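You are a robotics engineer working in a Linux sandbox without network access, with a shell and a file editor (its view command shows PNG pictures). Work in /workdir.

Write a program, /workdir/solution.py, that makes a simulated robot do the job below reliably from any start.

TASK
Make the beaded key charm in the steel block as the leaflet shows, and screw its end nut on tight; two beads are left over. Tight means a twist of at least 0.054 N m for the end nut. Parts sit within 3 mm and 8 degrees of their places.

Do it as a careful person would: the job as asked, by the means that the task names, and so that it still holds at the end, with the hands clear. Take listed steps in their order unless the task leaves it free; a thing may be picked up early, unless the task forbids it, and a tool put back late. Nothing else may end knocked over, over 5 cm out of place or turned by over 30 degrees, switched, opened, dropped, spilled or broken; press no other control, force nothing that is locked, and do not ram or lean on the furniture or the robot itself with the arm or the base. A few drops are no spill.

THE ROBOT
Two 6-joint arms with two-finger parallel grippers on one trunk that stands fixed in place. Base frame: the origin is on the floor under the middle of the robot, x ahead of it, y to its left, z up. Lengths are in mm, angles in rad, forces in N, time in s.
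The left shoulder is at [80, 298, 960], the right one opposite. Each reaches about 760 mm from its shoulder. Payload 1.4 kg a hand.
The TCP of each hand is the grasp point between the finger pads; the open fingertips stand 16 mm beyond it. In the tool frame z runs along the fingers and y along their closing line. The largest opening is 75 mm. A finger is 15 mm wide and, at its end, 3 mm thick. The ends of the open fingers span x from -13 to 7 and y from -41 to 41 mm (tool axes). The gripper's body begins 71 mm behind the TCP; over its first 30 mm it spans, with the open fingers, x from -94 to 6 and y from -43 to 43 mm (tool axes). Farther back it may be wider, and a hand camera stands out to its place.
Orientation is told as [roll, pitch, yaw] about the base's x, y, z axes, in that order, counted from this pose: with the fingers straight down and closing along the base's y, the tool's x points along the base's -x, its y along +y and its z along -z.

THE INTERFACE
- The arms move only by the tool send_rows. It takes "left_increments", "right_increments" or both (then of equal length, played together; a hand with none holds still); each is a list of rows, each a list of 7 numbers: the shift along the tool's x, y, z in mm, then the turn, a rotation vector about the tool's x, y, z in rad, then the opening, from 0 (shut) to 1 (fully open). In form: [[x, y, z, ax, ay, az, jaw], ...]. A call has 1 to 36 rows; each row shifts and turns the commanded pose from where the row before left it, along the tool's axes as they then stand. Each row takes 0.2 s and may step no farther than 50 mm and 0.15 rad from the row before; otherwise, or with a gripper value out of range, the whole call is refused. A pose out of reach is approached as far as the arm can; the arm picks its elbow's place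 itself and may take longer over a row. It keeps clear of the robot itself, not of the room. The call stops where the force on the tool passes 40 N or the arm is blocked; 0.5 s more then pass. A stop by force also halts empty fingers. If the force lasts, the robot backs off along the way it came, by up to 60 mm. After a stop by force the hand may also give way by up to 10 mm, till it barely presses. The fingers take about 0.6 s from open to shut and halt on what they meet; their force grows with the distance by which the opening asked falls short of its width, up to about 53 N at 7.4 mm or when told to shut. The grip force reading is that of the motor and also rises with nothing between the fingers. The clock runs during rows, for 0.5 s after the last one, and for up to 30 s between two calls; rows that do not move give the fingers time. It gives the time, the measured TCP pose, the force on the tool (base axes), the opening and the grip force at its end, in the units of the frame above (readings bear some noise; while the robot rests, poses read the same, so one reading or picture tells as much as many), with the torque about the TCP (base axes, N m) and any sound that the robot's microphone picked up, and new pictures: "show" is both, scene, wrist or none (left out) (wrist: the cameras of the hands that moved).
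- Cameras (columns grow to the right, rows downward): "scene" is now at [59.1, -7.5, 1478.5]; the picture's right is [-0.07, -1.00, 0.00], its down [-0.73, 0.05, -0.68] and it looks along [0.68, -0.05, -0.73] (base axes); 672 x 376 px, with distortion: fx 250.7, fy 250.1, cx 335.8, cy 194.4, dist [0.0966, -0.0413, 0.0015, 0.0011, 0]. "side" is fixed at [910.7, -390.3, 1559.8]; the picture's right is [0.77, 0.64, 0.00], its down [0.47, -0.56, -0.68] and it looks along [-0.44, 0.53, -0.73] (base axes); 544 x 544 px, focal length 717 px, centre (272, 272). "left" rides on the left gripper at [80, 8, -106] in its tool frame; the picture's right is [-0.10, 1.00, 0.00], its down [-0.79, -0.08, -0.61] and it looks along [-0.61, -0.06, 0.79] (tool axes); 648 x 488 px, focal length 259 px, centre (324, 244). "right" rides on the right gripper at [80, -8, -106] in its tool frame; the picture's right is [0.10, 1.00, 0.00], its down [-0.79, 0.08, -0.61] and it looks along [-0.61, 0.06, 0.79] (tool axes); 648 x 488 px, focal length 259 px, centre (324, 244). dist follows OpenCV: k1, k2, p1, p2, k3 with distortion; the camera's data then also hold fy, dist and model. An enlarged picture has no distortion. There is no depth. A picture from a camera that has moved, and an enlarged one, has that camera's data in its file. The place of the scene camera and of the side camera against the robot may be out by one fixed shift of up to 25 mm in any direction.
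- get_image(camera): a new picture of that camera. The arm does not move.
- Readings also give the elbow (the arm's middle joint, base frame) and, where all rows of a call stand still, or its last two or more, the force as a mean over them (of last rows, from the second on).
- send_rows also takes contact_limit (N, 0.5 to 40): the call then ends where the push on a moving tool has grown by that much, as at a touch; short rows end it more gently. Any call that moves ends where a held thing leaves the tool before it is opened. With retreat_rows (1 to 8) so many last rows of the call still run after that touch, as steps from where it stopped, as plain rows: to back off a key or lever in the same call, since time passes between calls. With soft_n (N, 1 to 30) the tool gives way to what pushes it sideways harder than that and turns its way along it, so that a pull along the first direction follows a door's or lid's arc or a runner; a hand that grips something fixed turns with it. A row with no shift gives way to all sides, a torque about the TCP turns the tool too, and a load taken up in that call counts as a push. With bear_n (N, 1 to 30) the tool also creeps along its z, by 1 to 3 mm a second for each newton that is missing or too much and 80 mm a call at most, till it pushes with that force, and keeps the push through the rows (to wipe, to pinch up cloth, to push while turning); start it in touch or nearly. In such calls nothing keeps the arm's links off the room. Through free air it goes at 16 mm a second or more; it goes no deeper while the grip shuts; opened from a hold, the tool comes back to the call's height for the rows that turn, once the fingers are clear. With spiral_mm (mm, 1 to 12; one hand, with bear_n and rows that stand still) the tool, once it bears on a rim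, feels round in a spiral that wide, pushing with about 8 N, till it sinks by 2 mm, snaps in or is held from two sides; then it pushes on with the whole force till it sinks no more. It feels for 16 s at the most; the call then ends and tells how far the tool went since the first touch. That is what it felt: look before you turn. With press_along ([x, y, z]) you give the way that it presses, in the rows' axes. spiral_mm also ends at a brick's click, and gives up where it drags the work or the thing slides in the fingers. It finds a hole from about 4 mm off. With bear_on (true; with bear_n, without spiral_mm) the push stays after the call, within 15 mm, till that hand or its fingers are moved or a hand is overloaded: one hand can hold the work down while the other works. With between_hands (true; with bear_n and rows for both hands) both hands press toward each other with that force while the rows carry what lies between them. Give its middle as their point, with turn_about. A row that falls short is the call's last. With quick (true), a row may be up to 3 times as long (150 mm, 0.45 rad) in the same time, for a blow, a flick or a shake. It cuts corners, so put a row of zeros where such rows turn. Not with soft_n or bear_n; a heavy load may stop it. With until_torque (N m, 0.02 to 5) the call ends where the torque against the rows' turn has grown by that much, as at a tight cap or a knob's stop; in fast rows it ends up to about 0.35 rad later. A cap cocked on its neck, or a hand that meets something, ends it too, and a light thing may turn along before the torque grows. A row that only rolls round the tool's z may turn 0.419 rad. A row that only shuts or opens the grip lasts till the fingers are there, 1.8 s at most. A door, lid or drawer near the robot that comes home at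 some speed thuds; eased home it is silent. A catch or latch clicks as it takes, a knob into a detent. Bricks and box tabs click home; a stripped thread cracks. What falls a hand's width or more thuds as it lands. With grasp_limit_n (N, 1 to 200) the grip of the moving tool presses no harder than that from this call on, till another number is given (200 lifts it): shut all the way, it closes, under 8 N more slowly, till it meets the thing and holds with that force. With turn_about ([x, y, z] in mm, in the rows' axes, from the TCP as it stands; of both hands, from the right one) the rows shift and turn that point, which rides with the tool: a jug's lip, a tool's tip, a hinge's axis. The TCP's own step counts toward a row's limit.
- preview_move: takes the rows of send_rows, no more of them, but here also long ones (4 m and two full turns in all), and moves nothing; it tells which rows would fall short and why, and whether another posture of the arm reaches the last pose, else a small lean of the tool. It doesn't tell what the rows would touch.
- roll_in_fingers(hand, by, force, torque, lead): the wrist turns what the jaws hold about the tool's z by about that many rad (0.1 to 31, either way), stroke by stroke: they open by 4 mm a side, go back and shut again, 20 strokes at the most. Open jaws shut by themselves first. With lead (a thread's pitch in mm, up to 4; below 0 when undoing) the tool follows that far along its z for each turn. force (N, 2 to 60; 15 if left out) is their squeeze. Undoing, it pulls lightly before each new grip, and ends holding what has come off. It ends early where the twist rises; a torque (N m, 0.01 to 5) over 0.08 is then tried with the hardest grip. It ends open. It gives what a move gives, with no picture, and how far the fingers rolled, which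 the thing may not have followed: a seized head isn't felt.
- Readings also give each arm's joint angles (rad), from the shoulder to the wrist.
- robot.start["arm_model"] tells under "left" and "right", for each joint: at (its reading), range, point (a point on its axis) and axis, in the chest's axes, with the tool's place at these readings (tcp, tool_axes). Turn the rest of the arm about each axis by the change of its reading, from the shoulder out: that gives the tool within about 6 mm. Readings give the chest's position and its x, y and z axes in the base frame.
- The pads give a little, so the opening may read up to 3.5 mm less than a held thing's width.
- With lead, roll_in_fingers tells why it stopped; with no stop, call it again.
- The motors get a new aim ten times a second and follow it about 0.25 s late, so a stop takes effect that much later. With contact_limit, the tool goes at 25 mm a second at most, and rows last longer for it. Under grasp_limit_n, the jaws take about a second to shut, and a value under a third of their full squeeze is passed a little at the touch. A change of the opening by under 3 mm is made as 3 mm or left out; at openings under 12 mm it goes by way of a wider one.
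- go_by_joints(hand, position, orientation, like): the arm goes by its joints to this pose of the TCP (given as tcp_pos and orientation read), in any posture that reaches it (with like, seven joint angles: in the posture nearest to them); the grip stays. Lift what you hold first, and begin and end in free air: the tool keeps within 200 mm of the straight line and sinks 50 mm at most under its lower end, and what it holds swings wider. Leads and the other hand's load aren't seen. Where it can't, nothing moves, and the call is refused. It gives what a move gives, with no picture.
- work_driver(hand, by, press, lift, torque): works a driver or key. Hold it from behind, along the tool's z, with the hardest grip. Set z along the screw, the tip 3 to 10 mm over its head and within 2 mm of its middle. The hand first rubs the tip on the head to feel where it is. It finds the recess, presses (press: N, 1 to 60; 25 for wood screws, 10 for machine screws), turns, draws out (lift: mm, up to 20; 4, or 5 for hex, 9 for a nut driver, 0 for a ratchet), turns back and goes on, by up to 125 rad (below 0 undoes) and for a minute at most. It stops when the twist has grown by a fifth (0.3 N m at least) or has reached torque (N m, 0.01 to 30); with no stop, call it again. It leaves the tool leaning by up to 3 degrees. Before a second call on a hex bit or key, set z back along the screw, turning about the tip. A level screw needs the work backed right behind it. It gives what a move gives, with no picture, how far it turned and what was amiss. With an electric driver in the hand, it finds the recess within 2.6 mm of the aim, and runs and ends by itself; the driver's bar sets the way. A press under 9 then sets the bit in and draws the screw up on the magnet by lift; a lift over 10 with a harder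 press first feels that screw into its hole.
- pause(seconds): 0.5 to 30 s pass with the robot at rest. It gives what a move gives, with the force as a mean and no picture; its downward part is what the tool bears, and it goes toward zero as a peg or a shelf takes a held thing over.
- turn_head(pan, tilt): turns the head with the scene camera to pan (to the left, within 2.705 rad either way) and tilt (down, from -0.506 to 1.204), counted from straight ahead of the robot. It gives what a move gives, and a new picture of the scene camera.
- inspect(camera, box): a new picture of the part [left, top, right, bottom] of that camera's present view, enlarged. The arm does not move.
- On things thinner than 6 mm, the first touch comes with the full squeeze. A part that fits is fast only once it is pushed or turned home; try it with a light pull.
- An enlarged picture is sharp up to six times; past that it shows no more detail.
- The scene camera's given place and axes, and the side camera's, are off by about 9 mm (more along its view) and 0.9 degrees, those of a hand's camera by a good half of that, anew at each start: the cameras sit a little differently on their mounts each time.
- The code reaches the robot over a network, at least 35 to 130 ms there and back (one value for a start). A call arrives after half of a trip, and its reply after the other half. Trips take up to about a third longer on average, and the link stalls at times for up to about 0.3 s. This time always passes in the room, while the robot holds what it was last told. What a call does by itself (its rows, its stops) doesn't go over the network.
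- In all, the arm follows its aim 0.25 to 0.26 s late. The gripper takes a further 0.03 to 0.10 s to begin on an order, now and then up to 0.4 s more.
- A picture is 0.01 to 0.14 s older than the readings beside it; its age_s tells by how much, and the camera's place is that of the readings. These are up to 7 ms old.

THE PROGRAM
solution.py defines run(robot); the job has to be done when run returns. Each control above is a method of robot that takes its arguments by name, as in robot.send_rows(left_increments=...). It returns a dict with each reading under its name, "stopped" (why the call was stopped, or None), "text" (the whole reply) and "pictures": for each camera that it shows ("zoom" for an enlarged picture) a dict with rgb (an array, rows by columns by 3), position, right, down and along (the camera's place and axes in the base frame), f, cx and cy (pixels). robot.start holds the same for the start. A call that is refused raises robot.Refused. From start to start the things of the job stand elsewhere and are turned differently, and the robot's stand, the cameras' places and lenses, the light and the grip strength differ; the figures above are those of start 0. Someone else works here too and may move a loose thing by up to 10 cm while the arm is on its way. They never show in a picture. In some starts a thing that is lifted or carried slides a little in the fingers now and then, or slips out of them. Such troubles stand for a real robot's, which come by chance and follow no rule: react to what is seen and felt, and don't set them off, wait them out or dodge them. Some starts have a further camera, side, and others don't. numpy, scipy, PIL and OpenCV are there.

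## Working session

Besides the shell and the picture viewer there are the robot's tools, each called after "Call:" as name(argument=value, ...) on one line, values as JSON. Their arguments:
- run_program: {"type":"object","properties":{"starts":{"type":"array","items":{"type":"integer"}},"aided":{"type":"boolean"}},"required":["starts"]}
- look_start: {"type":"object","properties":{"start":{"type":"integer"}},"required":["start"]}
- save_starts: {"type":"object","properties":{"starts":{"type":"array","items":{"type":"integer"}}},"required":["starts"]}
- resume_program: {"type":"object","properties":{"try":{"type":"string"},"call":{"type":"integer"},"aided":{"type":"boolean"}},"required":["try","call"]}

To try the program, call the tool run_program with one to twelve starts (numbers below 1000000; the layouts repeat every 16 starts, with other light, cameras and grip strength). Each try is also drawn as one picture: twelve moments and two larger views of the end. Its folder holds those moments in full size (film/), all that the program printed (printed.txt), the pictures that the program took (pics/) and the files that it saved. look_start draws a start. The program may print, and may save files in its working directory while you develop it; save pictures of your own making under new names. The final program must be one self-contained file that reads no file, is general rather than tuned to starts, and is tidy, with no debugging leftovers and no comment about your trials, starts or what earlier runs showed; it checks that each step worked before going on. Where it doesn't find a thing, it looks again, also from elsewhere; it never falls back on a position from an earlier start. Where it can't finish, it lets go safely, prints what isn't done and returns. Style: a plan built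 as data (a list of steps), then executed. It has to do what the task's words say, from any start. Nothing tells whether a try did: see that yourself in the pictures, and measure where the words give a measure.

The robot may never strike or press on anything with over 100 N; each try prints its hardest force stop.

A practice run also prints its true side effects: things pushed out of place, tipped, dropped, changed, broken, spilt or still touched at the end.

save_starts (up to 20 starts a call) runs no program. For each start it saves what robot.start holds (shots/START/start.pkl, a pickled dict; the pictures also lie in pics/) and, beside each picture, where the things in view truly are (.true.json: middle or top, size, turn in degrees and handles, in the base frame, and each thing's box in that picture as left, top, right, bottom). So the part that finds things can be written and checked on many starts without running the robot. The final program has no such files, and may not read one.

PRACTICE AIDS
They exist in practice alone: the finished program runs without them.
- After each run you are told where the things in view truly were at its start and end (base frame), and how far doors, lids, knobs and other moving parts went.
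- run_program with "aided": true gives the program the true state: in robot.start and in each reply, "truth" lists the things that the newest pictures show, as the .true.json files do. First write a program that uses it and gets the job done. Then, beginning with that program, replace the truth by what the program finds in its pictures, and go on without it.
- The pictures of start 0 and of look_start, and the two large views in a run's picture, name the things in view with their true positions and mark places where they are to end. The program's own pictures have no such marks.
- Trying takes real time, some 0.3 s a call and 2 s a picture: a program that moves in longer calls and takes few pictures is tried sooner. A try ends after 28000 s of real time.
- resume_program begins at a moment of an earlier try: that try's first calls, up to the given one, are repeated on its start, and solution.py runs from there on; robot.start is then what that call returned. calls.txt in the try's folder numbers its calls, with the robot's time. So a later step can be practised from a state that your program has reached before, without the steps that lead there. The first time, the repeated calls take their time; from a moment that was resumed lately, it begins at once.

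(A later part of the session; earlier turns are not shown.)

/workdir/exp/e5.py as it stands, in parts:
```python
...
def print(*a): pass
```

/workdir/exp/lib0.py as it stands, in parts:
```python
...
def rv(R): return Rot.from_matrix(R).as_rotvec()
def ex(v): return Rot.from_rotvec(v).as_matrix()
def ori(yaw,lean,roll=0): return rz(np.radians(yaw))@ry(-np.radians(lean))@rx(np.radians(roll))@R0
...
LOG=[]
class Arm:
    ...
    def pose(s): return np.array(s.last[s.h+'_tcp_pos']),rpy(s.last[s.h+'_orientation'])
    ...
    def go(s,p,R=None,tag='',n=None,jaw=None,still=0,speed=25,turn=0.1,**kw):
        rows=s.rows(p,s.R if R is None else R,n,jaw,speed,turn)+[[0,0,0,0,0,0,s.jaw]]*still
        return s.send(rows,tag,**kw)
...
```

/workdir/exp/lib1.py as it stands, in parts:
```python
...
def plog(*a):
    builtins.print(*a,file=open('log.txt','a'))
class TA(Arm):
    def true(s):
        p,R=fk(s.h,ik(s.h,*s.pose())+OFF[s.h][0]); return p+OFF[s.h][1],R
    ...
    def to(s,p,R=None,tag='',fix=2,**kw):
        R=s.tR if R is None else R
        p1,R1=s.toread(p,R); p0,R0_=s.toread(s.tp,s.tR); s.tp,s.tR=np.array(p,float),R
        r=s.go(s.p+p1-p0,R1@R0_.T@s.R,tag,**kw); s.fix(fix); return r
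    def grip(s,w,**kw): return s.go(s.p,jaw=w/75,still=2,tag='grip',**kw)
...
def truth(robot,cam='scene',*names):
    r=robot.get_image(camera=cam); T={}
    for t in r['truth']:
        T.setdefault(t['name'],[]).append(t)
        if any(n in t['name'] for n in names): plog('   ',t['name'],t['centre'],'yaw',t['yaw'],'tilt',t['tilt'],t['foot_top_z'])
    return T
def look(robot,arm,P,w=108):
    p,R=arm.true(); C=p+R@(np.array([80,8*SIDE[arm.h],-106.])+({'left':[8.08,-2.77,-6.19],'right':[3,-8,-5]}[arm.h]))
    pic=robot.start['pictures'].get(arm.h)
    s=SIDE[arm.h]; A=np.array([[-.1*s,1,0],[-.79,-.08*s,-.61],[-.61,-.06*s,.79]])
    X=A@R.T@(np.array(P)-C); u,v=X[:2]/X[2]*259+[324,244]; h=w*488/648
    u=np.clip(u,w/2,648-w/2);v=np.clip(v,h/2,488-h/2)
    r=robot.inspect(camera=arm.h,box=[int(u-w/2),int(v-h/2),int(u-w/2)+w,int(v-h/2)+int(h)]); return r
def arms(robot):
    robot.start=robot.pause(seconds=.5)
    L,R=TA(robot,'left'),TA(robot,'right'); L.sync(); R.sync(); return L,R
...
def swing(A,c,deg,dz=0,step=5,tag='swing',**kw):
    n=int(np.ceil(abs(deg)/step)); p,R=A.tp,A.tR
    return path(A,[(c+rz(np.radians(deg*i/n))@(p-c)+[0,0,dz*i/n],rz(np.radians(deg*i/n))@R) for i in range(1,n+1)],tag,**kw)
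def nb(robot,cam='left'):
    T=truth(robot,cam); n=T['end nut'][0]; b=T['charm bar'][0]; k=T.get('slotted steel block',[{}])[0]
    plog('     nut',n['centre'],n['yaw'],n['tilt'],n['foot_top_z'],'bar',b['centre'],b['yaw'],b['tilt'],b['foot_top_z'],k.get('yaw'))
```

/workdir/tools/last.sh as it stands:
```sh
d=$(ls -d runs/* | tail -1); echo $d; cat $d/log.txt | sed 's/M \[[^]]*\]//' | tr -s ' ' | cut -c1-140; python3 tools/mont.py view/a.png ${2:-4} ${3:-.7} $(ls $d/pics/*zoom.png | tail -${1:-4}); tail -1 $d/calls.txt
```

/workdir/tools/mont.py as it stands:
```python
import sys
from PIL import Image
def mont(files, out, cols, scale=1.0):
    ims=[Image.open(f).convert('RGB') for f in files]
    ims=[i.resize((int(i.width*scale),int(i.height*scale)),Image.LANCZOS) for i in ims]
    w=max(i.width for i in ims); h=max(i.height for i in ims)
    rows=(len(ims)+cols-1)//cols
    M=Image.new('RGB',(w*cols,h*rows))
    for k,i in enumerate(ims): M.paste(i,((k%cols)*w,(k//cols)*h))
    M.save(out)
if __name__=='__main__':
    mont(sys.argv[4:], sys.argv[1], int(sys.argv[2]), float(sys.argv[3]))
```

Call:
resume_program(try="015_start0", call=107, aided=true)

```text
start 0: the program ran to its end; ended at 145 s after 40 calls; force stops 0; side effects: none; picture: runs/016_start0/film.png
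truly, at the start (base frame, mm): charm bar middle [527.0, -72.0, 810.0], turned -90.0 degrees; brass spacer bead middle [572.0, 245.0, 745.0], turned -70.0 degrees; round birch bead middle [424.0, 258.0, 755.0], turned -161.0 degrees; teal faceted bead middle [459.0, -79.0, 754.0], turned 12.0 degrees; white disc bead middle [484.0, 171.0, 751.0], turned 65.0 degrees; round red bead middle [590.0, 339.0, 748.0], turned 45.0 degrees; walnut barrel bead middle [449.0, 294.0, 756.0], turned -85.0 degrees; brass spacer bead middle [504.0, -184.0, 751.0], turned -23.0 degrees; end nut middle [527.0, -29.0, 747.0], turned 108.0 degrees; bead board middle [484.0, 245.0, 743.0], turned -85.0 degrees; round blue bead middle [524.0, 196.0, 754.0], turned -85.0 degrees; slotted steel block middle [512.0, 68.0, 754.0], turned -90.0 degrees; yellow faceted bead middle [462.0, -114.0, 753.0], turned -90.0 degrees; bar board middle [492.0, -112.0, 748.0], turned -90.0 degrees
truly, at the end (base frame, mm): charm bar middle [512.0, 68.0, 817.0], turned -91.0 degrees; brass spacer bead middle [572.0, 245.0, 745.0], turned -70.0 degrees; round birch bead middle [424.0, 258.0, 755.0], turned -161.0 degrees; teal faceted bead middle [455.0, -80.0, 754.0], turned 13.0 degrees; white disc bead middle [484.0, 171.0, 751.0], turned 65.0 degrees; round red bead middle [590.0, 339.0, 748.0], turned 45.0 degrees; walnut barrel bead middle [449.0, 294.0, 756.0], turned -85.0 degrees; brass spacer bead middle [502.0, -185.0, 751.0], turned -22.0 degrees; end nut middle [512.0, 68.0, 885.0], turned 40.0 degrees; slotted steel block middle [512.0, 68.0, 754.0], turned -90.0 degrees; round blue bead middle [524.0, 196.0, 754.0], turned -85.0 degrees; bead board middle [484.0, 245.0, 743.0], turned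 -85.0 degrees; bar board middle [489.0, -113.0, 748.0], turned -89.0 degrees; yellow faceted bead middle [459.0, -115.0, 753.0], turned -89.0 degrees; leaflet middle [811.0, 38.0, 873.0], turned -100.0 degrees
```

```bash
cd /workdir && sh tools/last.sh 3 3 .8 | grep -v walnut | tail -42
```

```text
runs/016_start0
swing r t102.0 true [510.66 66.68 899.3 ] dp [0.71 1.32 0.35] F [5.7, 3.7, 1.7] o 15.3 14.8 
 nut [515.0, 72.0, 886.0] 93.0 2 [878.0, 893.0] bar [513.0, 70.0, 817.0] -91.0 2 [752.0, 882.0] -90.0
swing r t103.9 true [507.79 66.85 898.72] dp [-0.61 -0.32 -0.31] F [-2.5, -2.6, -0.3] o 15.3 14.9 
 nut [515.0, 70.0, 886.0] 63.0 1 [878.0, 893.0] bar [513.0, 69.0, 817.0] -92.0 1 [752.0, 882.0] -90.0
swing r t105.7 true [507.96 67.64 899.9 ] dp [-0.04 -1.85 0.82] F [6.6, 8.1, 0.8] o 15.3 14.4 
 nut [514.0, 69.0, 886.0] 32.0 1 [878.0, 893.0] bar [513.0, 69.0, 817.0] -92.0 1 [752.0, 881.0] -90.0
grip r t107.1 true [506.9 69.3 898.63] dp [-1.14 -0.15 -0.48] F [-1.6, -2.6, -0.4] o 24.3 0.1 
 nut [512.0, 68.0, 886.0] 33.0 0 [878.0, 893.0] bar [512.0, 68.0, 817.0] -92.0 0 [752.0, 881.0] -90.0
back r t110.3 true [509.84 65.45 898.02] dp [-2.3 1. -0.9] F [-3.9, -1.7, 0.3] o 24.3 0.1 
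grip r t112.0 true [509.96 66.38 899.14] dp [-2.2 1.9 0.2] F [0.4, 0.1, 1.4] o 15.1 13.3 
 nut [509.0, 70.0, 886.0] 34.0 2 [878.0, 893.0] bar [511.0, 69.0, 817.0] -90.0 2 [752.0, 882.0] -90.0
swing r t115.1 true [507.11 70.04 899.38] dp [-0.94 0.55 0.42] F [-3.1, -4.5, 0.3] o 15.1 13.2 
 nut [510.0, 70.0, 885.0] -56.0 1 [878.0, 893.0] bar [511.0, 69.0, 817.0] -92.0 1 [752.0, 882.0] -90.0
grip r t116.4 true [506.7 69.34 899.6 ] dp [-1.34 -0.15 0.62] F [-2.6, -3.1, -0.2] o 24.1 0.0 
 nut [512.0, 68.0, 885.0] -56.0 0 [878.0, 893.0] bar [512.0, 68.0, 817.0] -91.0 0 [752.0, 881.0] -90.0
back r t119.5 true [509.23 65.25 898.05] dp [-2.9 0.8 -0.9] F [-6.8, -4.2, -2.0] o 24.1 0.1 
grip r t121.3 true [509.35 66.15 898.54] dp [-2.8 1.7 -0.4] F [3.1, 1.8, 2.1] o 15.3 13.7 
 nut [509.0, 69.0, 885.0] -55.0 2 [878.0, 893.0] bar [511.0, 68.0, 817.0] -91.0 2 [752.0, 882.0] -90.0
swing r t124.4 true [506.73 70.52 898.5 ] dp [-1.34 1.05 -0.48] F [-3.9, -6.2, 0.2] o 15.3 13.9 
 nut [510.0, 70.0, 885.0] -145.0 1 [878.0, 893.0] bar [511.0, 69.0, 817.0] -92.0 2 [752.0, 882.0] -90.0
grip r t125.8 true [506.6 69.82 898.75] dp [-1.44 0.35 -0.28] F [-0.9, -1.0, -0.5] o 24.3 0.2 
 nut [512.0, 68.0, 885.0] -144.0 0 [878.0, 892.0] bar [512.0, 68.0, 817.0] -91.0 0 [752.0, 881.0] -90.0
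back r t128.9 true [509.21 65.44 898.14] dp [-2.9 1. -0.9] F [-10.8, -7.1, -1.8] o 24.3 0.0 
grip r t131.1 true [508.26 64.63 895.65] dp [-3.8 0.2 -3.5] F [-2.3, -1.7, -1.5] o 15.4 13.4 
 nut [507.0, 68.0, 888.0] -143.0 2 [880.0, 896.0] bar [510.0, 68.0, 820.0] -90.0 2 [755.0, 884.0] -90.0
swing r t134.2 true [504.32 70.35 893.77] dp [-3.64 0.95 -5.38] F [-9.2, -13.4, -2.8] o 15.4 13.4 
 nut [508.0, 71.0, 886.0] 128.0 2 [878.0, 893.0] bar [510.0, 69.0, 818.0] -91.0 2 [753.0, 882.0] -90.0
grip r t135.7 true [505.55 69.98 896.02] dp [-2.44 0.55 -3.08] F [-2.7, -3.3, -0.4] o 24.4 0.1 
 nut [512.0, 68.0, 885.0] 129.0 0 [878.0, 892.0] bar [512.0, 68.0, 817.0] -90.0 0 [752.0, 881.0] -90.0
back r t138.8 true [509.04 64.95 898.11] dp [-3.1 0.5 -0.8] F [-12.6, -7.4, -2.0] o 24.4 0.1 
grip r t140.6 true [508.9 64.85 896.74] dp [-3.2 0.4 -2.3] F [0.9, 0.1, 0.7] o 15.4 13.2 
 nut [508.0, 68.0, 885.0] 129.0 2 [877.0, 893.0] bar [510.0, 68.0, 817.0] -90.0 2 [752.0, 882.0] -90.0
swing r t143.7 true [505.85 69.41 896.65] dp [-2.14 -0.05 -2.38] F [-6.5, -7.5, -0.9] o 15.4 13.7 
 nut [509.0, 70.0, 885.0] 40.0 2 [877.0, 893.0] bar [511.0, 69.0, 817.0] -91.0 2 [752.0, 882.0] -90.0
grip r t145.2 true [506.17 69.42 897.23] dp [-1.84 -0.05 -1.78] F [-1.2, -0.7, -0.6] o 24.4 0.0 
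 nut [512.0, 68.0, 885.0] 40.0 0 [878.0, 892.0] bar [512.0, 68.0, 817.0] -91.0 0 [752.0, 881.0] -90.0
147 145.4 s inspect
```

View /workdir/view/a.png

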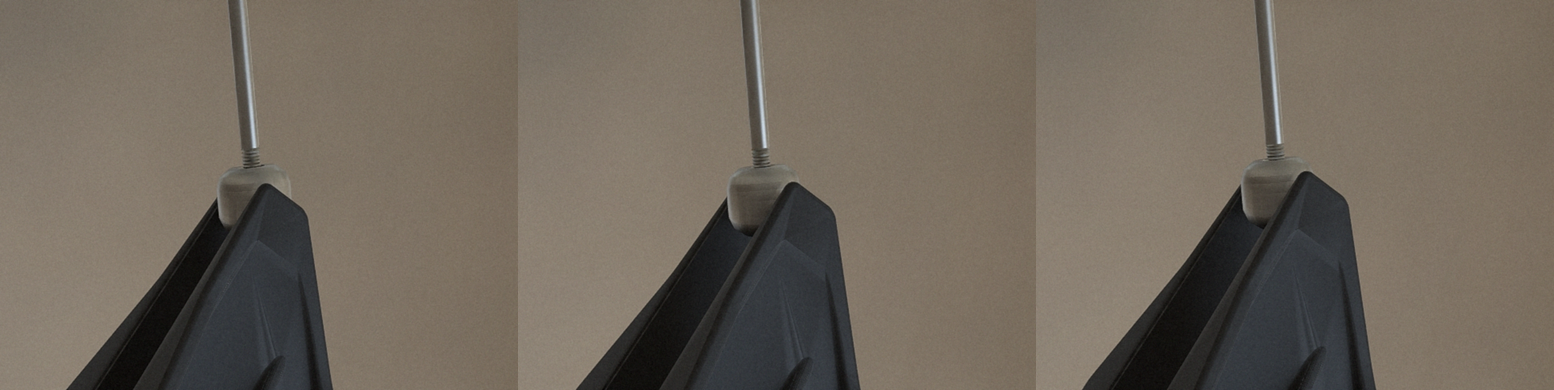

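```bash
cd /workdir
cat > exp/e12.py <<'E'
def settle(A,n=2):
    for i in range(n):
        p,R=A.true(); d=A.tp-p
        if np.abs(d).max()<1: break
        A.go(A.p+d*.6,ex(rv(A.tR@R.T)*.5)@A.R,'settle',n=1)
def run(robot):
    L,R=arms(robot); R.jaw=24/75; c=np.array([512,68,885.]); O=ori(-10,42); R.to(c-O@[0,0,10.5],O,fix=0); settle(R)
    for k in range(26):
        swing(R,c,100,step=8,tag='back'); settle(R); R.grip(0,grasp_limit_n=8)
        swing(R,c,-100,-.2,step=8); c[2]-=.2; nb(robot); R.grip(24)
    look(robot,L,c)
    pickle.dump(LOG,open('log.pkl','wb'))
E
cat exp/lib0.py exp/lib1.py exp/e12.py > solution.py
```

```text
(no output)
```

Call:
resume_program(try="016_start0", call=147, aided=true)

```text
start 0: the program ran to its end; ended at 438 s after 178 calls; force stops 0; side effects: none; picture: runs/017_start0/film.png
truly, at the start (base frame, mm): charm bar middle [527.0, -72.0, 810.0], turned -90.0 degrees; brass spacer bead middle [572.0, 245.0, 745.0], turned -70.0 degrees; round birch bead middle [424.0, 258.0, 755.0], turned -161.0 degrees; teal faceted bead middle [459.0, -79.0, 754.0], turned 12.0 degrees; white disc bead middle [484.0, 171.0, 751.0], turned 65.0 degrees; round red bead middle [590.0, 339.0, 748.0], turned 45.0 degrees; walnut barrel bead middle [449.0, 294.0, 756.0], turned -85.0 degrees; brass spacer bead middle [504.0, -184.0, 751.0], turned -23.0 degrees; end nut middle [527.0, -29.0, 747.0], turned 108.0 degrees; bead board middle [484.0, 245.0, 743.0], turned -85.0 degrees; round blue bead middle [524.0, 196.0, 754.0], turned -85.0 degrees; slotted steel block middle [512.0, 68.0, 754.0], turned -90.0 degrees; yellow faceted bead middle [462.0, -114.0, 753.0], turned -90.0 degrees; bar board middle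 [492.0, -112.0, 748.0], turned -90.0 degrees
truly, at the end (base frame, mm): charm bar middle [512.0, 68.0, 817.0], turned -91.0 degrees; brass spacer bead middle [572.0, 245.0, 745.0], turned -70.0 degrees; round birch bead middle [424.0, 258.0, 755.0], turned -161.0 degrees; teal faceted bead middle [455.0, -80.0, 754.0], turned 13.0 degrees; white disc bead middle [484.0, 171.0, 751.0], turned 65.0 degrees; round red bead middle [590.0, 339.0, 748.0], turned 45.0 degrees; walnut barrel bead middle [449.0, 294.0, 756.0], turned -85.0 degrees; brass spacer bead middle [502.0, -185.0, 751.0], turned -22.0 degrees; end nut middle [512.0, 68.0, 882.0], turned 128.0 degrees; slotted steel block middle [512.0, 68.0, 754.0], turned -90.0 degrees; round blue bead middle [524.0, 196.0, 754.0], turned -85.0 degrees; bead board middle [484.0, 245.0, 743.0], turned -85.0 degrees; bar board middle [489.0, -113.0, 748.0], turned -89.0 degrees; yellow faceted bead middle [459.0, -115.0, 753.0], turned -89.0 degrees; leaflet middle [811.0, 38.0, 873.0], turned -100.0 degrees
```

```bash
cd /workdir && d=$(ls -d runs/* | tail -1); grep -E '^swing|nut' $d/log.txt | tr -s ' ' | sed 's/true.*F \[[^]]*\]//' | paste - - | cut -c1-170; tail -1 $d/calls.txt; grep -c sound $d/printed.txt
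```

```text
swing r t157.1  M [0.09, -0.02, 0.09] o 15.6 6.7 	 nut [511.0, 69.0, 885.0] -59.0 1 [877.0, 892.0] bar [512.0, 68.0, 817.0] -92.0 1 [753.0, 881.0] -90.0
swing r t168.4  M [0.11, -0.04, 0.09] o 15.0 7.4 	 nut [513.0, 67.0, 885.0] -162.0 1 [878.0, 893.0] bar [512.0, 67.0, 818.0] -92.0 1 [753.0, 882.0] -90.0
swing r t180.1  M [0.09, -0.01, 0.07] o 14.7 10.8 	 nut [512.0, 70.0, 885.0] 103.0 1 [877.0, 892.0] bar [512.0, 69.0, 817.0] -92.0 1 [753.0, 882.0] -90.0
swing r t191.9  M [0.04, -0.04, 0.09] o 14.5 8.4 	 nut [512.0, 69.0, 884.0] 13.0 1 [877.0, 892.0] bar [512.0, 68.0, 817.0] -92.0 0 [752.0, 881.0] -90.0
swing r t203.3  M [0.09, 0.0, 0.11] o 14.7 8.9 	 nut [512.0, 68.0, 885.0] -76.0 0 [878.0, 893.0] bar [512.0, 68.0, 818.0] -92.0 0 [754.0, 883.0] -90.0
swing r t215.1  M [0.08, 0.0, 0.09] o 14.5 9.2 	 nut [512.0, 69.0, 884.0] -167.0 1 [877.0, 891.0] bar [512.0, 68.0, 817.0] -92.0 0 [753.0, 881.0] -90.0
swing r t226.5  M [-0.02, 0.04, 0.14] o 14.7 8.1 	 nut [512.0, 69.0, 884.0] 103.0 1 [876.0, 891.0] bar [512.0, 68.0, 817.0] -92.0 1 [752.0, 881.0] -90.0
swing r t238.2  M [0.1, 0.0, 0.08] o 14.7 8.4 	 nut [512.0, 68.0, 886.0] 13.0 0 [879.0, 894.0] bar [512.0, 68.0, 820.0] -92.0 0 [755.0, 884.0] -90.0
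swing r t249.7  M [0.09, -0.04, 0.09] o 14.5 9.0 	 nut [512.0, 68.0, 883.0] -77.0 0 [876.0, 891.0] bar [512.0, 68.0, 817.0] -92.0 0 [752.0, 881.0] -90.0
swing r t260.2  M [0.09, -0.02, 0.12] o 14.5 8.8 	 nut [513.0, 68.0, 883.0] -167.0 1 [876.0, 891.0] bar [513.0, 68.0, 817.0] -92.0 1 [752.0, 881.0] -90.0
swing r t271.4  M [0.1, -0.02, 0.11] o 14.5 7.7 	 nut [511.0, 68.0, 883.0] 103.0 1 [876.0, 890.0] bar [512.0, 68.0, 817.0] -92.0 1 [752.0, 881.0] -90.0
swing r t283.0  M [0.14, 0.0, 0.05] o 14.7 9.4 	 nut [510.0, 69.0, 884.0] 13.0 1 [877.0, 892.0] bar [511.0, 68.0, 818.0] -92.0 1 [754.0, 883.0] -90.0
swing r t294.8  M [-0.02, 0.12, 0.11] o 14.7 8.9 	 nut [512.0, 69.0, 884.0] -76.0 1 [877.0, 892.0] bar [512.0, 68.0, 819.0] -92.0 1 [754.0, 883.0] -90.0
swing r t304.6  M [0.01, -0.1, 0.1] o 14.5 10.0 	 nut [513.0, 69.0, 882.0] -167.0 1 [875.0, 890.0] bar [512.0, 68.0, 817.0] -92.0 1 [752.0, 881.0] -90.0
swing r t316.0  M [0.12, 0.04, 0.1] o 14.7 6.1 	 nut [513.0, 68.0, 882.0] 103.0 1 [875.0, 890.0] bar [513.0, 68.0, 817.0] -92.0 1 [752.0, 881.0] -90.0
swing r t325.8  M [0.09, -0.04, 0.11] o 14.7 5.6 	 nut [512.0, 68.0, 882.0] 14.0 0 [875.0, 889.0] bar [512.0, 68.0, 817.0] -92.0 0 [752.0, 881.0] -90.0
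swing r t335.3  M [0.05, -0.09, 0.1] o 14.7 5.4 	 nut [512.0, 68.0, 882.0] -77.0 0 [874.0, 889.0] bar [512.0, 68.0, 817.0] -92.0 0 [752.0, 881.0] -90.0
swing r t346.8  M [0.12, -0.12, -0.04] o 14.7 5.8 	 nut [512.0, 69.0, 882.0] -167.0 0 [875.0, 889.0] bar [512.0, 68.0, 817.0] -92.0 0 [753.0, 882.0] -90.0
swing r t358.0  M [0.15, -0.06, 0.15] o 15.6 9.6 	 nut [512.0, 66.0, 882.0] 129.0 1 [874.0, 889.0] bar [512.0, 67.0, 817.0] -92.0 1 [753.0, 882.0] -90.0
swing r t369.2  M [0.1, -0.02, 0.13] o 15.6 8.6 	 nut [512.0, 67.0, 882.0] 129.0 0 [874.0, 889.0] bar [512.0, 68.0, 817.0] -92.0 0 [753.0, 881.0] -90.0
swing r t380.4  M [0.0, -0.03, 0.12] o 15.6 10.7 	 nut [512.0, 67.0, 882.0] 127.0 0 [874.0, 889.0] bar [512.0, 67.0, 817.0] -92.0 0 [753.0, 881.0] -90.0
swing r t391.4  M [0.11, -0.03, 0.14] o 15.6 10.1 	 nut [512.0, 67.0, 882.0] 127.0 0 [874.0, 889.0] bar [512.0, 68.0, 817.0] -92.0 0 [753.0, 881.0] -90.0
swing r t402.8  M [-0.02, -0.02, -0.05] o 15.6 9.9 	 nut [512.0, 68.0, 882.0] 127.0 0 [874.0, 889.0] bar [512.0, 68.0, 817.0] -93.0 0 [753.0, 881.0] -90.0
swing r t414.0  M [0.07, -0.04, 0.12] o 15.6 9.1 	 nut [512.0, 67.0, 882.0] 127.0 0 [875.0, 889.0] bar [512.0, 68.0, 817.0] -93.0 0 [753.0, 882.0] -90.0
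swing r t425.4  M [0.16, -0.02, 0.16] o 15.6 10.2 	 nut [511.0, 67.0, 882.0] 127.0 1 [874.0, 889.0] bar [512.0, 67.0, 817.0] -92.0 1 [753.0, 882.0] -90.0
swing r t436.6  M [0.1, -0.01, 0.14] o 15.6 10.7 	 nut [511.0, 68.0, 883.0] 127.0 0 [875.0, 890.0] bar [512.0, 68.0, 818.0] -93.0 0 [753.0, 882.0] -90.0
325 438.1 s inspect
0
```

```bash
cd /workdir
cat >> exp/lib1.py <<'E'
def settle(A,n=2):
    for i in range(n):
        p,R=A.true(); d=A.tp-p
        if np.abs(d).max()<1: break
        A.go(A.p+d*.6,ex(rv(A.tR@R.T)*.5)@A.R,'settle',n=1)
E
cat > exp/e13.py <<'E'
def run(robot):
    L,R=arms(robot); R.jaw=24/75; c=np.array([512,68,881.7]); O=ori(-10,42); R.to(c-O@[0,0,10.5],O,fix=0); settle(R)
    swing(R,c,20)
    for F in (8,12,16,22,30,40,200):
        swing(R,c,48,step=8,tag='back'); settle(R); R.grip(0,grasp_limit_n=F); plog('F',F)
        for i in range(6):
            r=swing(R,c,-8,step=4,tag='x'); e=rv(R.pose()[1]@R.R.T)
            T=truth(robot,'left'); plog('Z lag %.0f Mz %.2f o %.1f f %.1f nut %d bar %d block %s'%(e[2]*1e3,r['right_moment'][2],r['right_opening'],r['right_finger_force'],T['end nut'][0]['yaw'],T['charm bar'][0]['yaw'],T['slotted steel block'][0]['yaw']),[l for l in r['text'].split('\n') if 'sound' in l or 'hear' in l or 'crack' in l])
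        R.grip(24); nb(robot)
    pickle.dump(LOG,open('log.pkl','wb'))
E
cat exp/lib0.py exp/lib1.py exp/e13.py > solution.py
```

```text
(no output)
```

Call:
resume_program(try="017_start0", call=325, aided=true)

```text
start 0: the program ran to its end; ended at 529 s after 123 calls; force stops 0; side effects: none; picture: runs/018_start0/film.png
truly, at the start (base frame, mm): charm bar middle [527.0, -72.0, 810.0], turned -90.0 degrees; brass spacer bead middle [572.0, 245.0, 745.0], turned -70.0 degrees; round birch bead middle [424.0, 258.0, 755.0], turned -161.0 degrees; teal faceted bead middle [459.0, -79.0, 754.0], turned 12.0 degrees; white disc bead middle [484.0, 171.0, 751.0], turned 65.0 degrees; round red bead middle [590.0, 339.0, 748.0], turned 45.0 degrees; walnut barrel bead middle [449.0, 294.0, 756.0], turned -85.0 degrees; brass spacer bead middle [504.0, -184.0, 751.0], turned -23.0 degrees; end nut middle [527.0, -29.0, 747.0], turned 108.0 degrees; bead board middle [484.0, 245.0, 743.0], turned -85.0 degrees; round blue bead middle [524.0, 196.0, 754.0], turned -85.0 degrees; slotted steel block middle [512.0, 68.0, 754.0], turned -90.0 degrees; yellow faceted bead middle [462.0, -114.0, 753.0], turned -90.0 degrees; bar board middle [492.0, -112.0, 748.0], turned -90.0 degrees
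truly, at the end (base frame, mm): charm bar middle [509.0, 67.0, 817.0], turned -128.0 degrees; brass spacer bead middle [572.0, 245.0, 745.0], turned -70.0 degrees; round birch bead middle [424.0, 258.0, 755.0], turned -161.0 degrees; teal faceted bead middle [455.0, -80.0, 754.0], turned 13.0 degrees; white disc bead middle [484.0, 171.0, 751.0], turned 65.0 degrees; round red bead middle [590.0, 339.0, 748.0], turned 45.0 degrees; walnut barrel bead middle [449.0, 294.0, 756.0], turned -85.0 degrees; brass spacer bead middle [502.0, -185.0, 751.0], turned -22.0 degrees; end nut middle [509.0, 67.0, 881.0], turned 84.0 degrees; slotted steel block middle [509.0, 67.0, 754.0], turned -126.0 degrees; round blue bead middle [524.0, 196.0, 754.0], turned -85.0 degrees; bead board middle [484.0, 245.0, 743.0], turned -85.0 degrees; bar board middle [489.0, -113.0, 748.0], turned -89.0 degrees; yellow faceted bead middle [459.0, -115.0, 753.0], turned -89.0 degrees; leaflet middle [811.0, 38.0, 873.0], turned -100.0 degrees
```

```bash
cd /workdir && d=$(ls -d runs/* | tail -1); grep -E '^F|^Z|  nut' $d/log.txt | tr -s ' ' | cut -c1-170; tail -1 $d/calls.txt
```

```text
F 8
Z lag 11 Mz 0.18 o 15.1 f 8.3 nut 127 bar -93 block -90.0 []
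Z lag 15 Mz 0.12 o 15.4 f 10.5 nut 127 bar -93 block -90.0 []
Z lag 7 Mz 0.13 o 15.4 f 10.3 nut 127 bar -93 block -90.0 []
Z lag 6 Mz 0.10 o 15.4 f 9.4 nut 127 bar -92 block -90.0 []
Z lag 3 Mz 0.11 o 14.7 f 6.1 nut 130 bar -89 block -90.0 []
Z lag 8 Mz 0.20 o 14.8 f 7.0 nut 126 bar -93 block -90.0 []
 nut [512.0, 68.0, 882.0] 127.0 0 [874.0, 889.0] bar [512.0, 68.0, 817.0] -92.0 0 [752.0, 881.0] -90.0
F 12
Z lag 11 Mz 0.16 o 14.5 f 13.9 nut 120 bar -93 block -90.0 []
Z lag 15 Mz 0.20 o 14.8 f 15.9 nut 118 bar -93 block -90.0 []
Z lag 12 Mz 0.09 o 15.4 f 12.3 nut 119 bar -93 block -90.0 []
Z lag 12 Mz 0.17 o 15.4 f 12.7 nut 119 bar -93 block -90.0 []
Z lag 4 Mz 0.15 o 15.1 f 12.3 nut 119 bar -92 block -90.0 []
Z lag 4 Mz 0.10 o 14.5 f 8.7 nut 122 bar -90 block -90.0 []
 nut [512.0, 68.0, 881.0] 122.0 0 [874.0, 889.0] bar [512.0, 68.0, 817.0] -90.0 0 [752.0, 881.0] -90.0
F 16
Z lag 13 Mz 0.25 o 14.5 f 15.0 nut 119 bar -93 block -90.0 []
Z lag 20 Mz 0.27 o 14.8 f 16.2 nut 118 bar -93 block -90.0 []
Z lag 13 Mz 0.18 o 15.1 f 18.0 nut 119 bar -93 block -90.0 []
Z lag 13 Mz 0.25 o 15.3 f 19.0 nut 119 bar -93 block -90.0 []
Z lag 6 Mz 0.12 o 15.1 f 17.6 nut 119 bar -93 block -90.0 []
Z lag -0 Mz 0.02 o 14.5 f 14.3 nut 121 bar -91 block -90.0 []
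 nut [512.0, 68.0, 881.0] 121.0 0 [874.0, 889.0] bar [512.0, 68.0, 817.0] -91.0 0 [752.0, 881.0] -90.0
F 22
Z lag 15 Mz 0.18 o 14.5 f 20.2 nut 118 bar -93 block -90.0 []
Z lag 26 Mz 0.31 o 14.7 f 21.2 nut 118 bar -93 block -90.0 []
Z lag 20 Mz 0.25 o 15.0 f 23.5 nut 118 bar -93 block -90.0 []
Z lag 16 Mz 0.22 o 15.1 f 23.8 nut 118 bar -93 block -90.0 []
Z lag 11 Mz 0.12 o 15.0 f 22.1 nut 119 bar -93 block -90.0 []
Z lag 1 Mz 0.12 o 14.4 f 19.7 nut 120 bar -91 block -90.0 []
 nut [512.0, 68.0, 881.0] 121.0 0 [874.0, 889.0] bar [512.0, 68.0, 817.0] -91.0 0 [752.0, 881.0] -90.0
F 30
Z lag 15 Mz 0.21 o 14.5 f 26.4 nut 118 bar -93 block -90.0 []
Z lag 25 Mz 0.35 o 14.5 f 27.6 nut 118 bar -94 block -90.0 []
Z lag 21 Mz 0.28 o 15.0 f 28.5 nut 118 bar -93 block -90.0 []
Z lag 16 Mz 0.28 o 15.1 f 29.0 nut 118 bar -93 block -90.0 []
Z lag 7 Mz 0.17 o 14.8 f 28.6 nut 119 bar -93 block -90.0 []
Z lag -3 Mz 0.03 o 14.2 f 31.5 nut 120 bar -92 block -90.0 []
 nut [512.0, 68.0, 881.0] 120.0 0 [874.0, 889.0] bar [512.0, 68.0, 817.0] -92.0 0 [752.0, 881.0] -90.0
F 40
Z lag 15 Mz 0.20 o 14.2 f 36.7 nut 118 bar -93 block -90.0 []
Z lag 29 Mz 0.42 o 14.4 f 37.4 nut 116 bar -95 block -91.0 []
Z lag 32 Mz 0.42 o 14.5 f 38.1 nut 112 bar -100 block -96.0 []
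Z lag 31 Mz 0.40 o 14.7 f 38.9 nut 108 bar -103 block -100.0 []
Z lag 21 Mz 0.30 o 15.0 f 40.4 nut 108 bar -103 block -100.0 []
Z lag 12 Mz 0.25 o 14.8 f 39.4 nut 109 bar -102 block -100.0 []
 nut [511.0, 68.0, 881.0] 110.0 0 [874.0, 889.0] bar [511.0, 68.0, 817.0] -102.0 0 [752.0, 881.0] -100.0
F 200
Z lag 12 Mz 0.11 o 14.5 f 52.7 nut 109 bar -102 block -100.0 []
Z lag 16 Mz 0.17 o 13.9 f 53.1 nut 109 bar -103 block -100.0 []
Z lag 37 Mz 0.50 o 13.9 f 53.0 nut 106 bar -105 block -101.0 []
Z lag 32 Mz 0.38 o 13.9 f 53.0 nut 98 bar -113 block -110.0 []
Z lag 35 Mz 0.37 o 13.9 f 53.6 nut 90 bar -121 block -117.0 []
Z lag 30 Mz 0.40 o 13.9 f 52.6 nut 82 bar -129 block -126.0 []
 nut [509.0, 67.0, 881.0] 84.0 0 [874.0, 889.0] bar [509.0, 67.0, 817.0] -128.0 0 [752.0, 881.0] -126.0
448 528.9 s get_image
```

```bash
cd /workdir
python3 - <<'E'
import pickle,numpy as np,cv2
ims=[]
for s in (0,3,6):
    L=pickle.load(open(f'/workdir/runs/005_start{s}/log.pkl','rb'))
    for e in L:
        for k,p in e.get('pics',[]):
            if k=='zoom': ims.append((s,e['tag'],p['rgb'],p['f']))
print(len(ims),[(a,b,c.shape[1],round(d)) for a,b,c,d in ims][:40]); print(L[3].keys(), L[3]['r'].keys())
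t=[cv2.resize(i[2],(324,244),interpolation=cv2.INTER_AREA) for i in ims if i[2].shape[1]==648]
while len(t)%6: t.append(t[0]*0)
cv2.imwrite('/workdir/view/a.png',np.vstack([np.hstack(t[i:i+6]) for i in range(0,len(t),6)])[...,::-1])
E
```

```text
37 [(0, 'close brass spacer bead', 648, 1541), (0, 'close brass spacer bead', 648, 1541), (0, 'close round birch bead', 648, 1541), (0, 'close round birch bead', 648, 1541), (0, 'close white disc bead', 648, 1541), (0, 'close white disc bead', 648, 1541), (0, 'close round red bead', 648, 1541), (0, 'close round red bead', 648, 1541), (0, 'close walnut barrel bead', 648, 1541), (0, 'close walnut barrel bead', 648, 1541), (0, 'close charm bar', 648, 1541), (0, 'close charm bar', 648, 1541), (0, 'close teal faceted bead', 648, 1541), (0, 'close teal faceted bead', 648, 1541), (0, 'close brass spacer bead', 648, 1541), (0, 'close brass spacer bead', 648, 1541), (0, 'close end nut', 648, 1541), (0, 'close slotted steel block', 648, 1541), (3, 'close white disc bead', 648, 1541), (3, 'close white disc bead', 648, 1541), (3, 'close walnut barrel bead', 648, 1541), (3, 'close charm bar', 648, 1541), (3, 'close charm bar', 648, 1541), (3, 'close end nut', 648, 1541), (3, 'close end nut', 648, 1541), (3, 'close slotted steel block', 648, 1541), (3, 'close slotted steel block', 648, 1541), (6, 'close charm bar', 648, 1541), (6, 'close charm bar', 648, 1541), (6, 'close teal faceted bead', 648, 1541), (6, 'close teal faceted bead', 648, 1541), (6, 'close brass spacer bead', 648, 1541), (6, 'close brass spacer bead', 648, 1541), (6, 'close end nut', 648, 1541), (6, 'close end nut', 648, 1541), (6, 'close slotted steel block', 648, 1541), (6, 'close slotted steel block', 648, 1541)]
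dict_keys(['tag', 'h', 'p', 'R', 'r']) dict_keys(['stopped', 'text', 'time_s', 'left_tcp_pos', 'left_orientation', 'left_force', 'left_moment', 'left_opening', 'left_finger_force', 'left_joint angles', 'left_elbow', 'right_tcp_pos', 'right_orientation', 'right_force', 'right_moment', 'right_opening', 'right_finger_force', 'right_joint angles', 'right_elbow', "right joints allow a turn about the tool's z of", 'chest position', 'chest axes', 'head pan, tilt', 'truth'])
```

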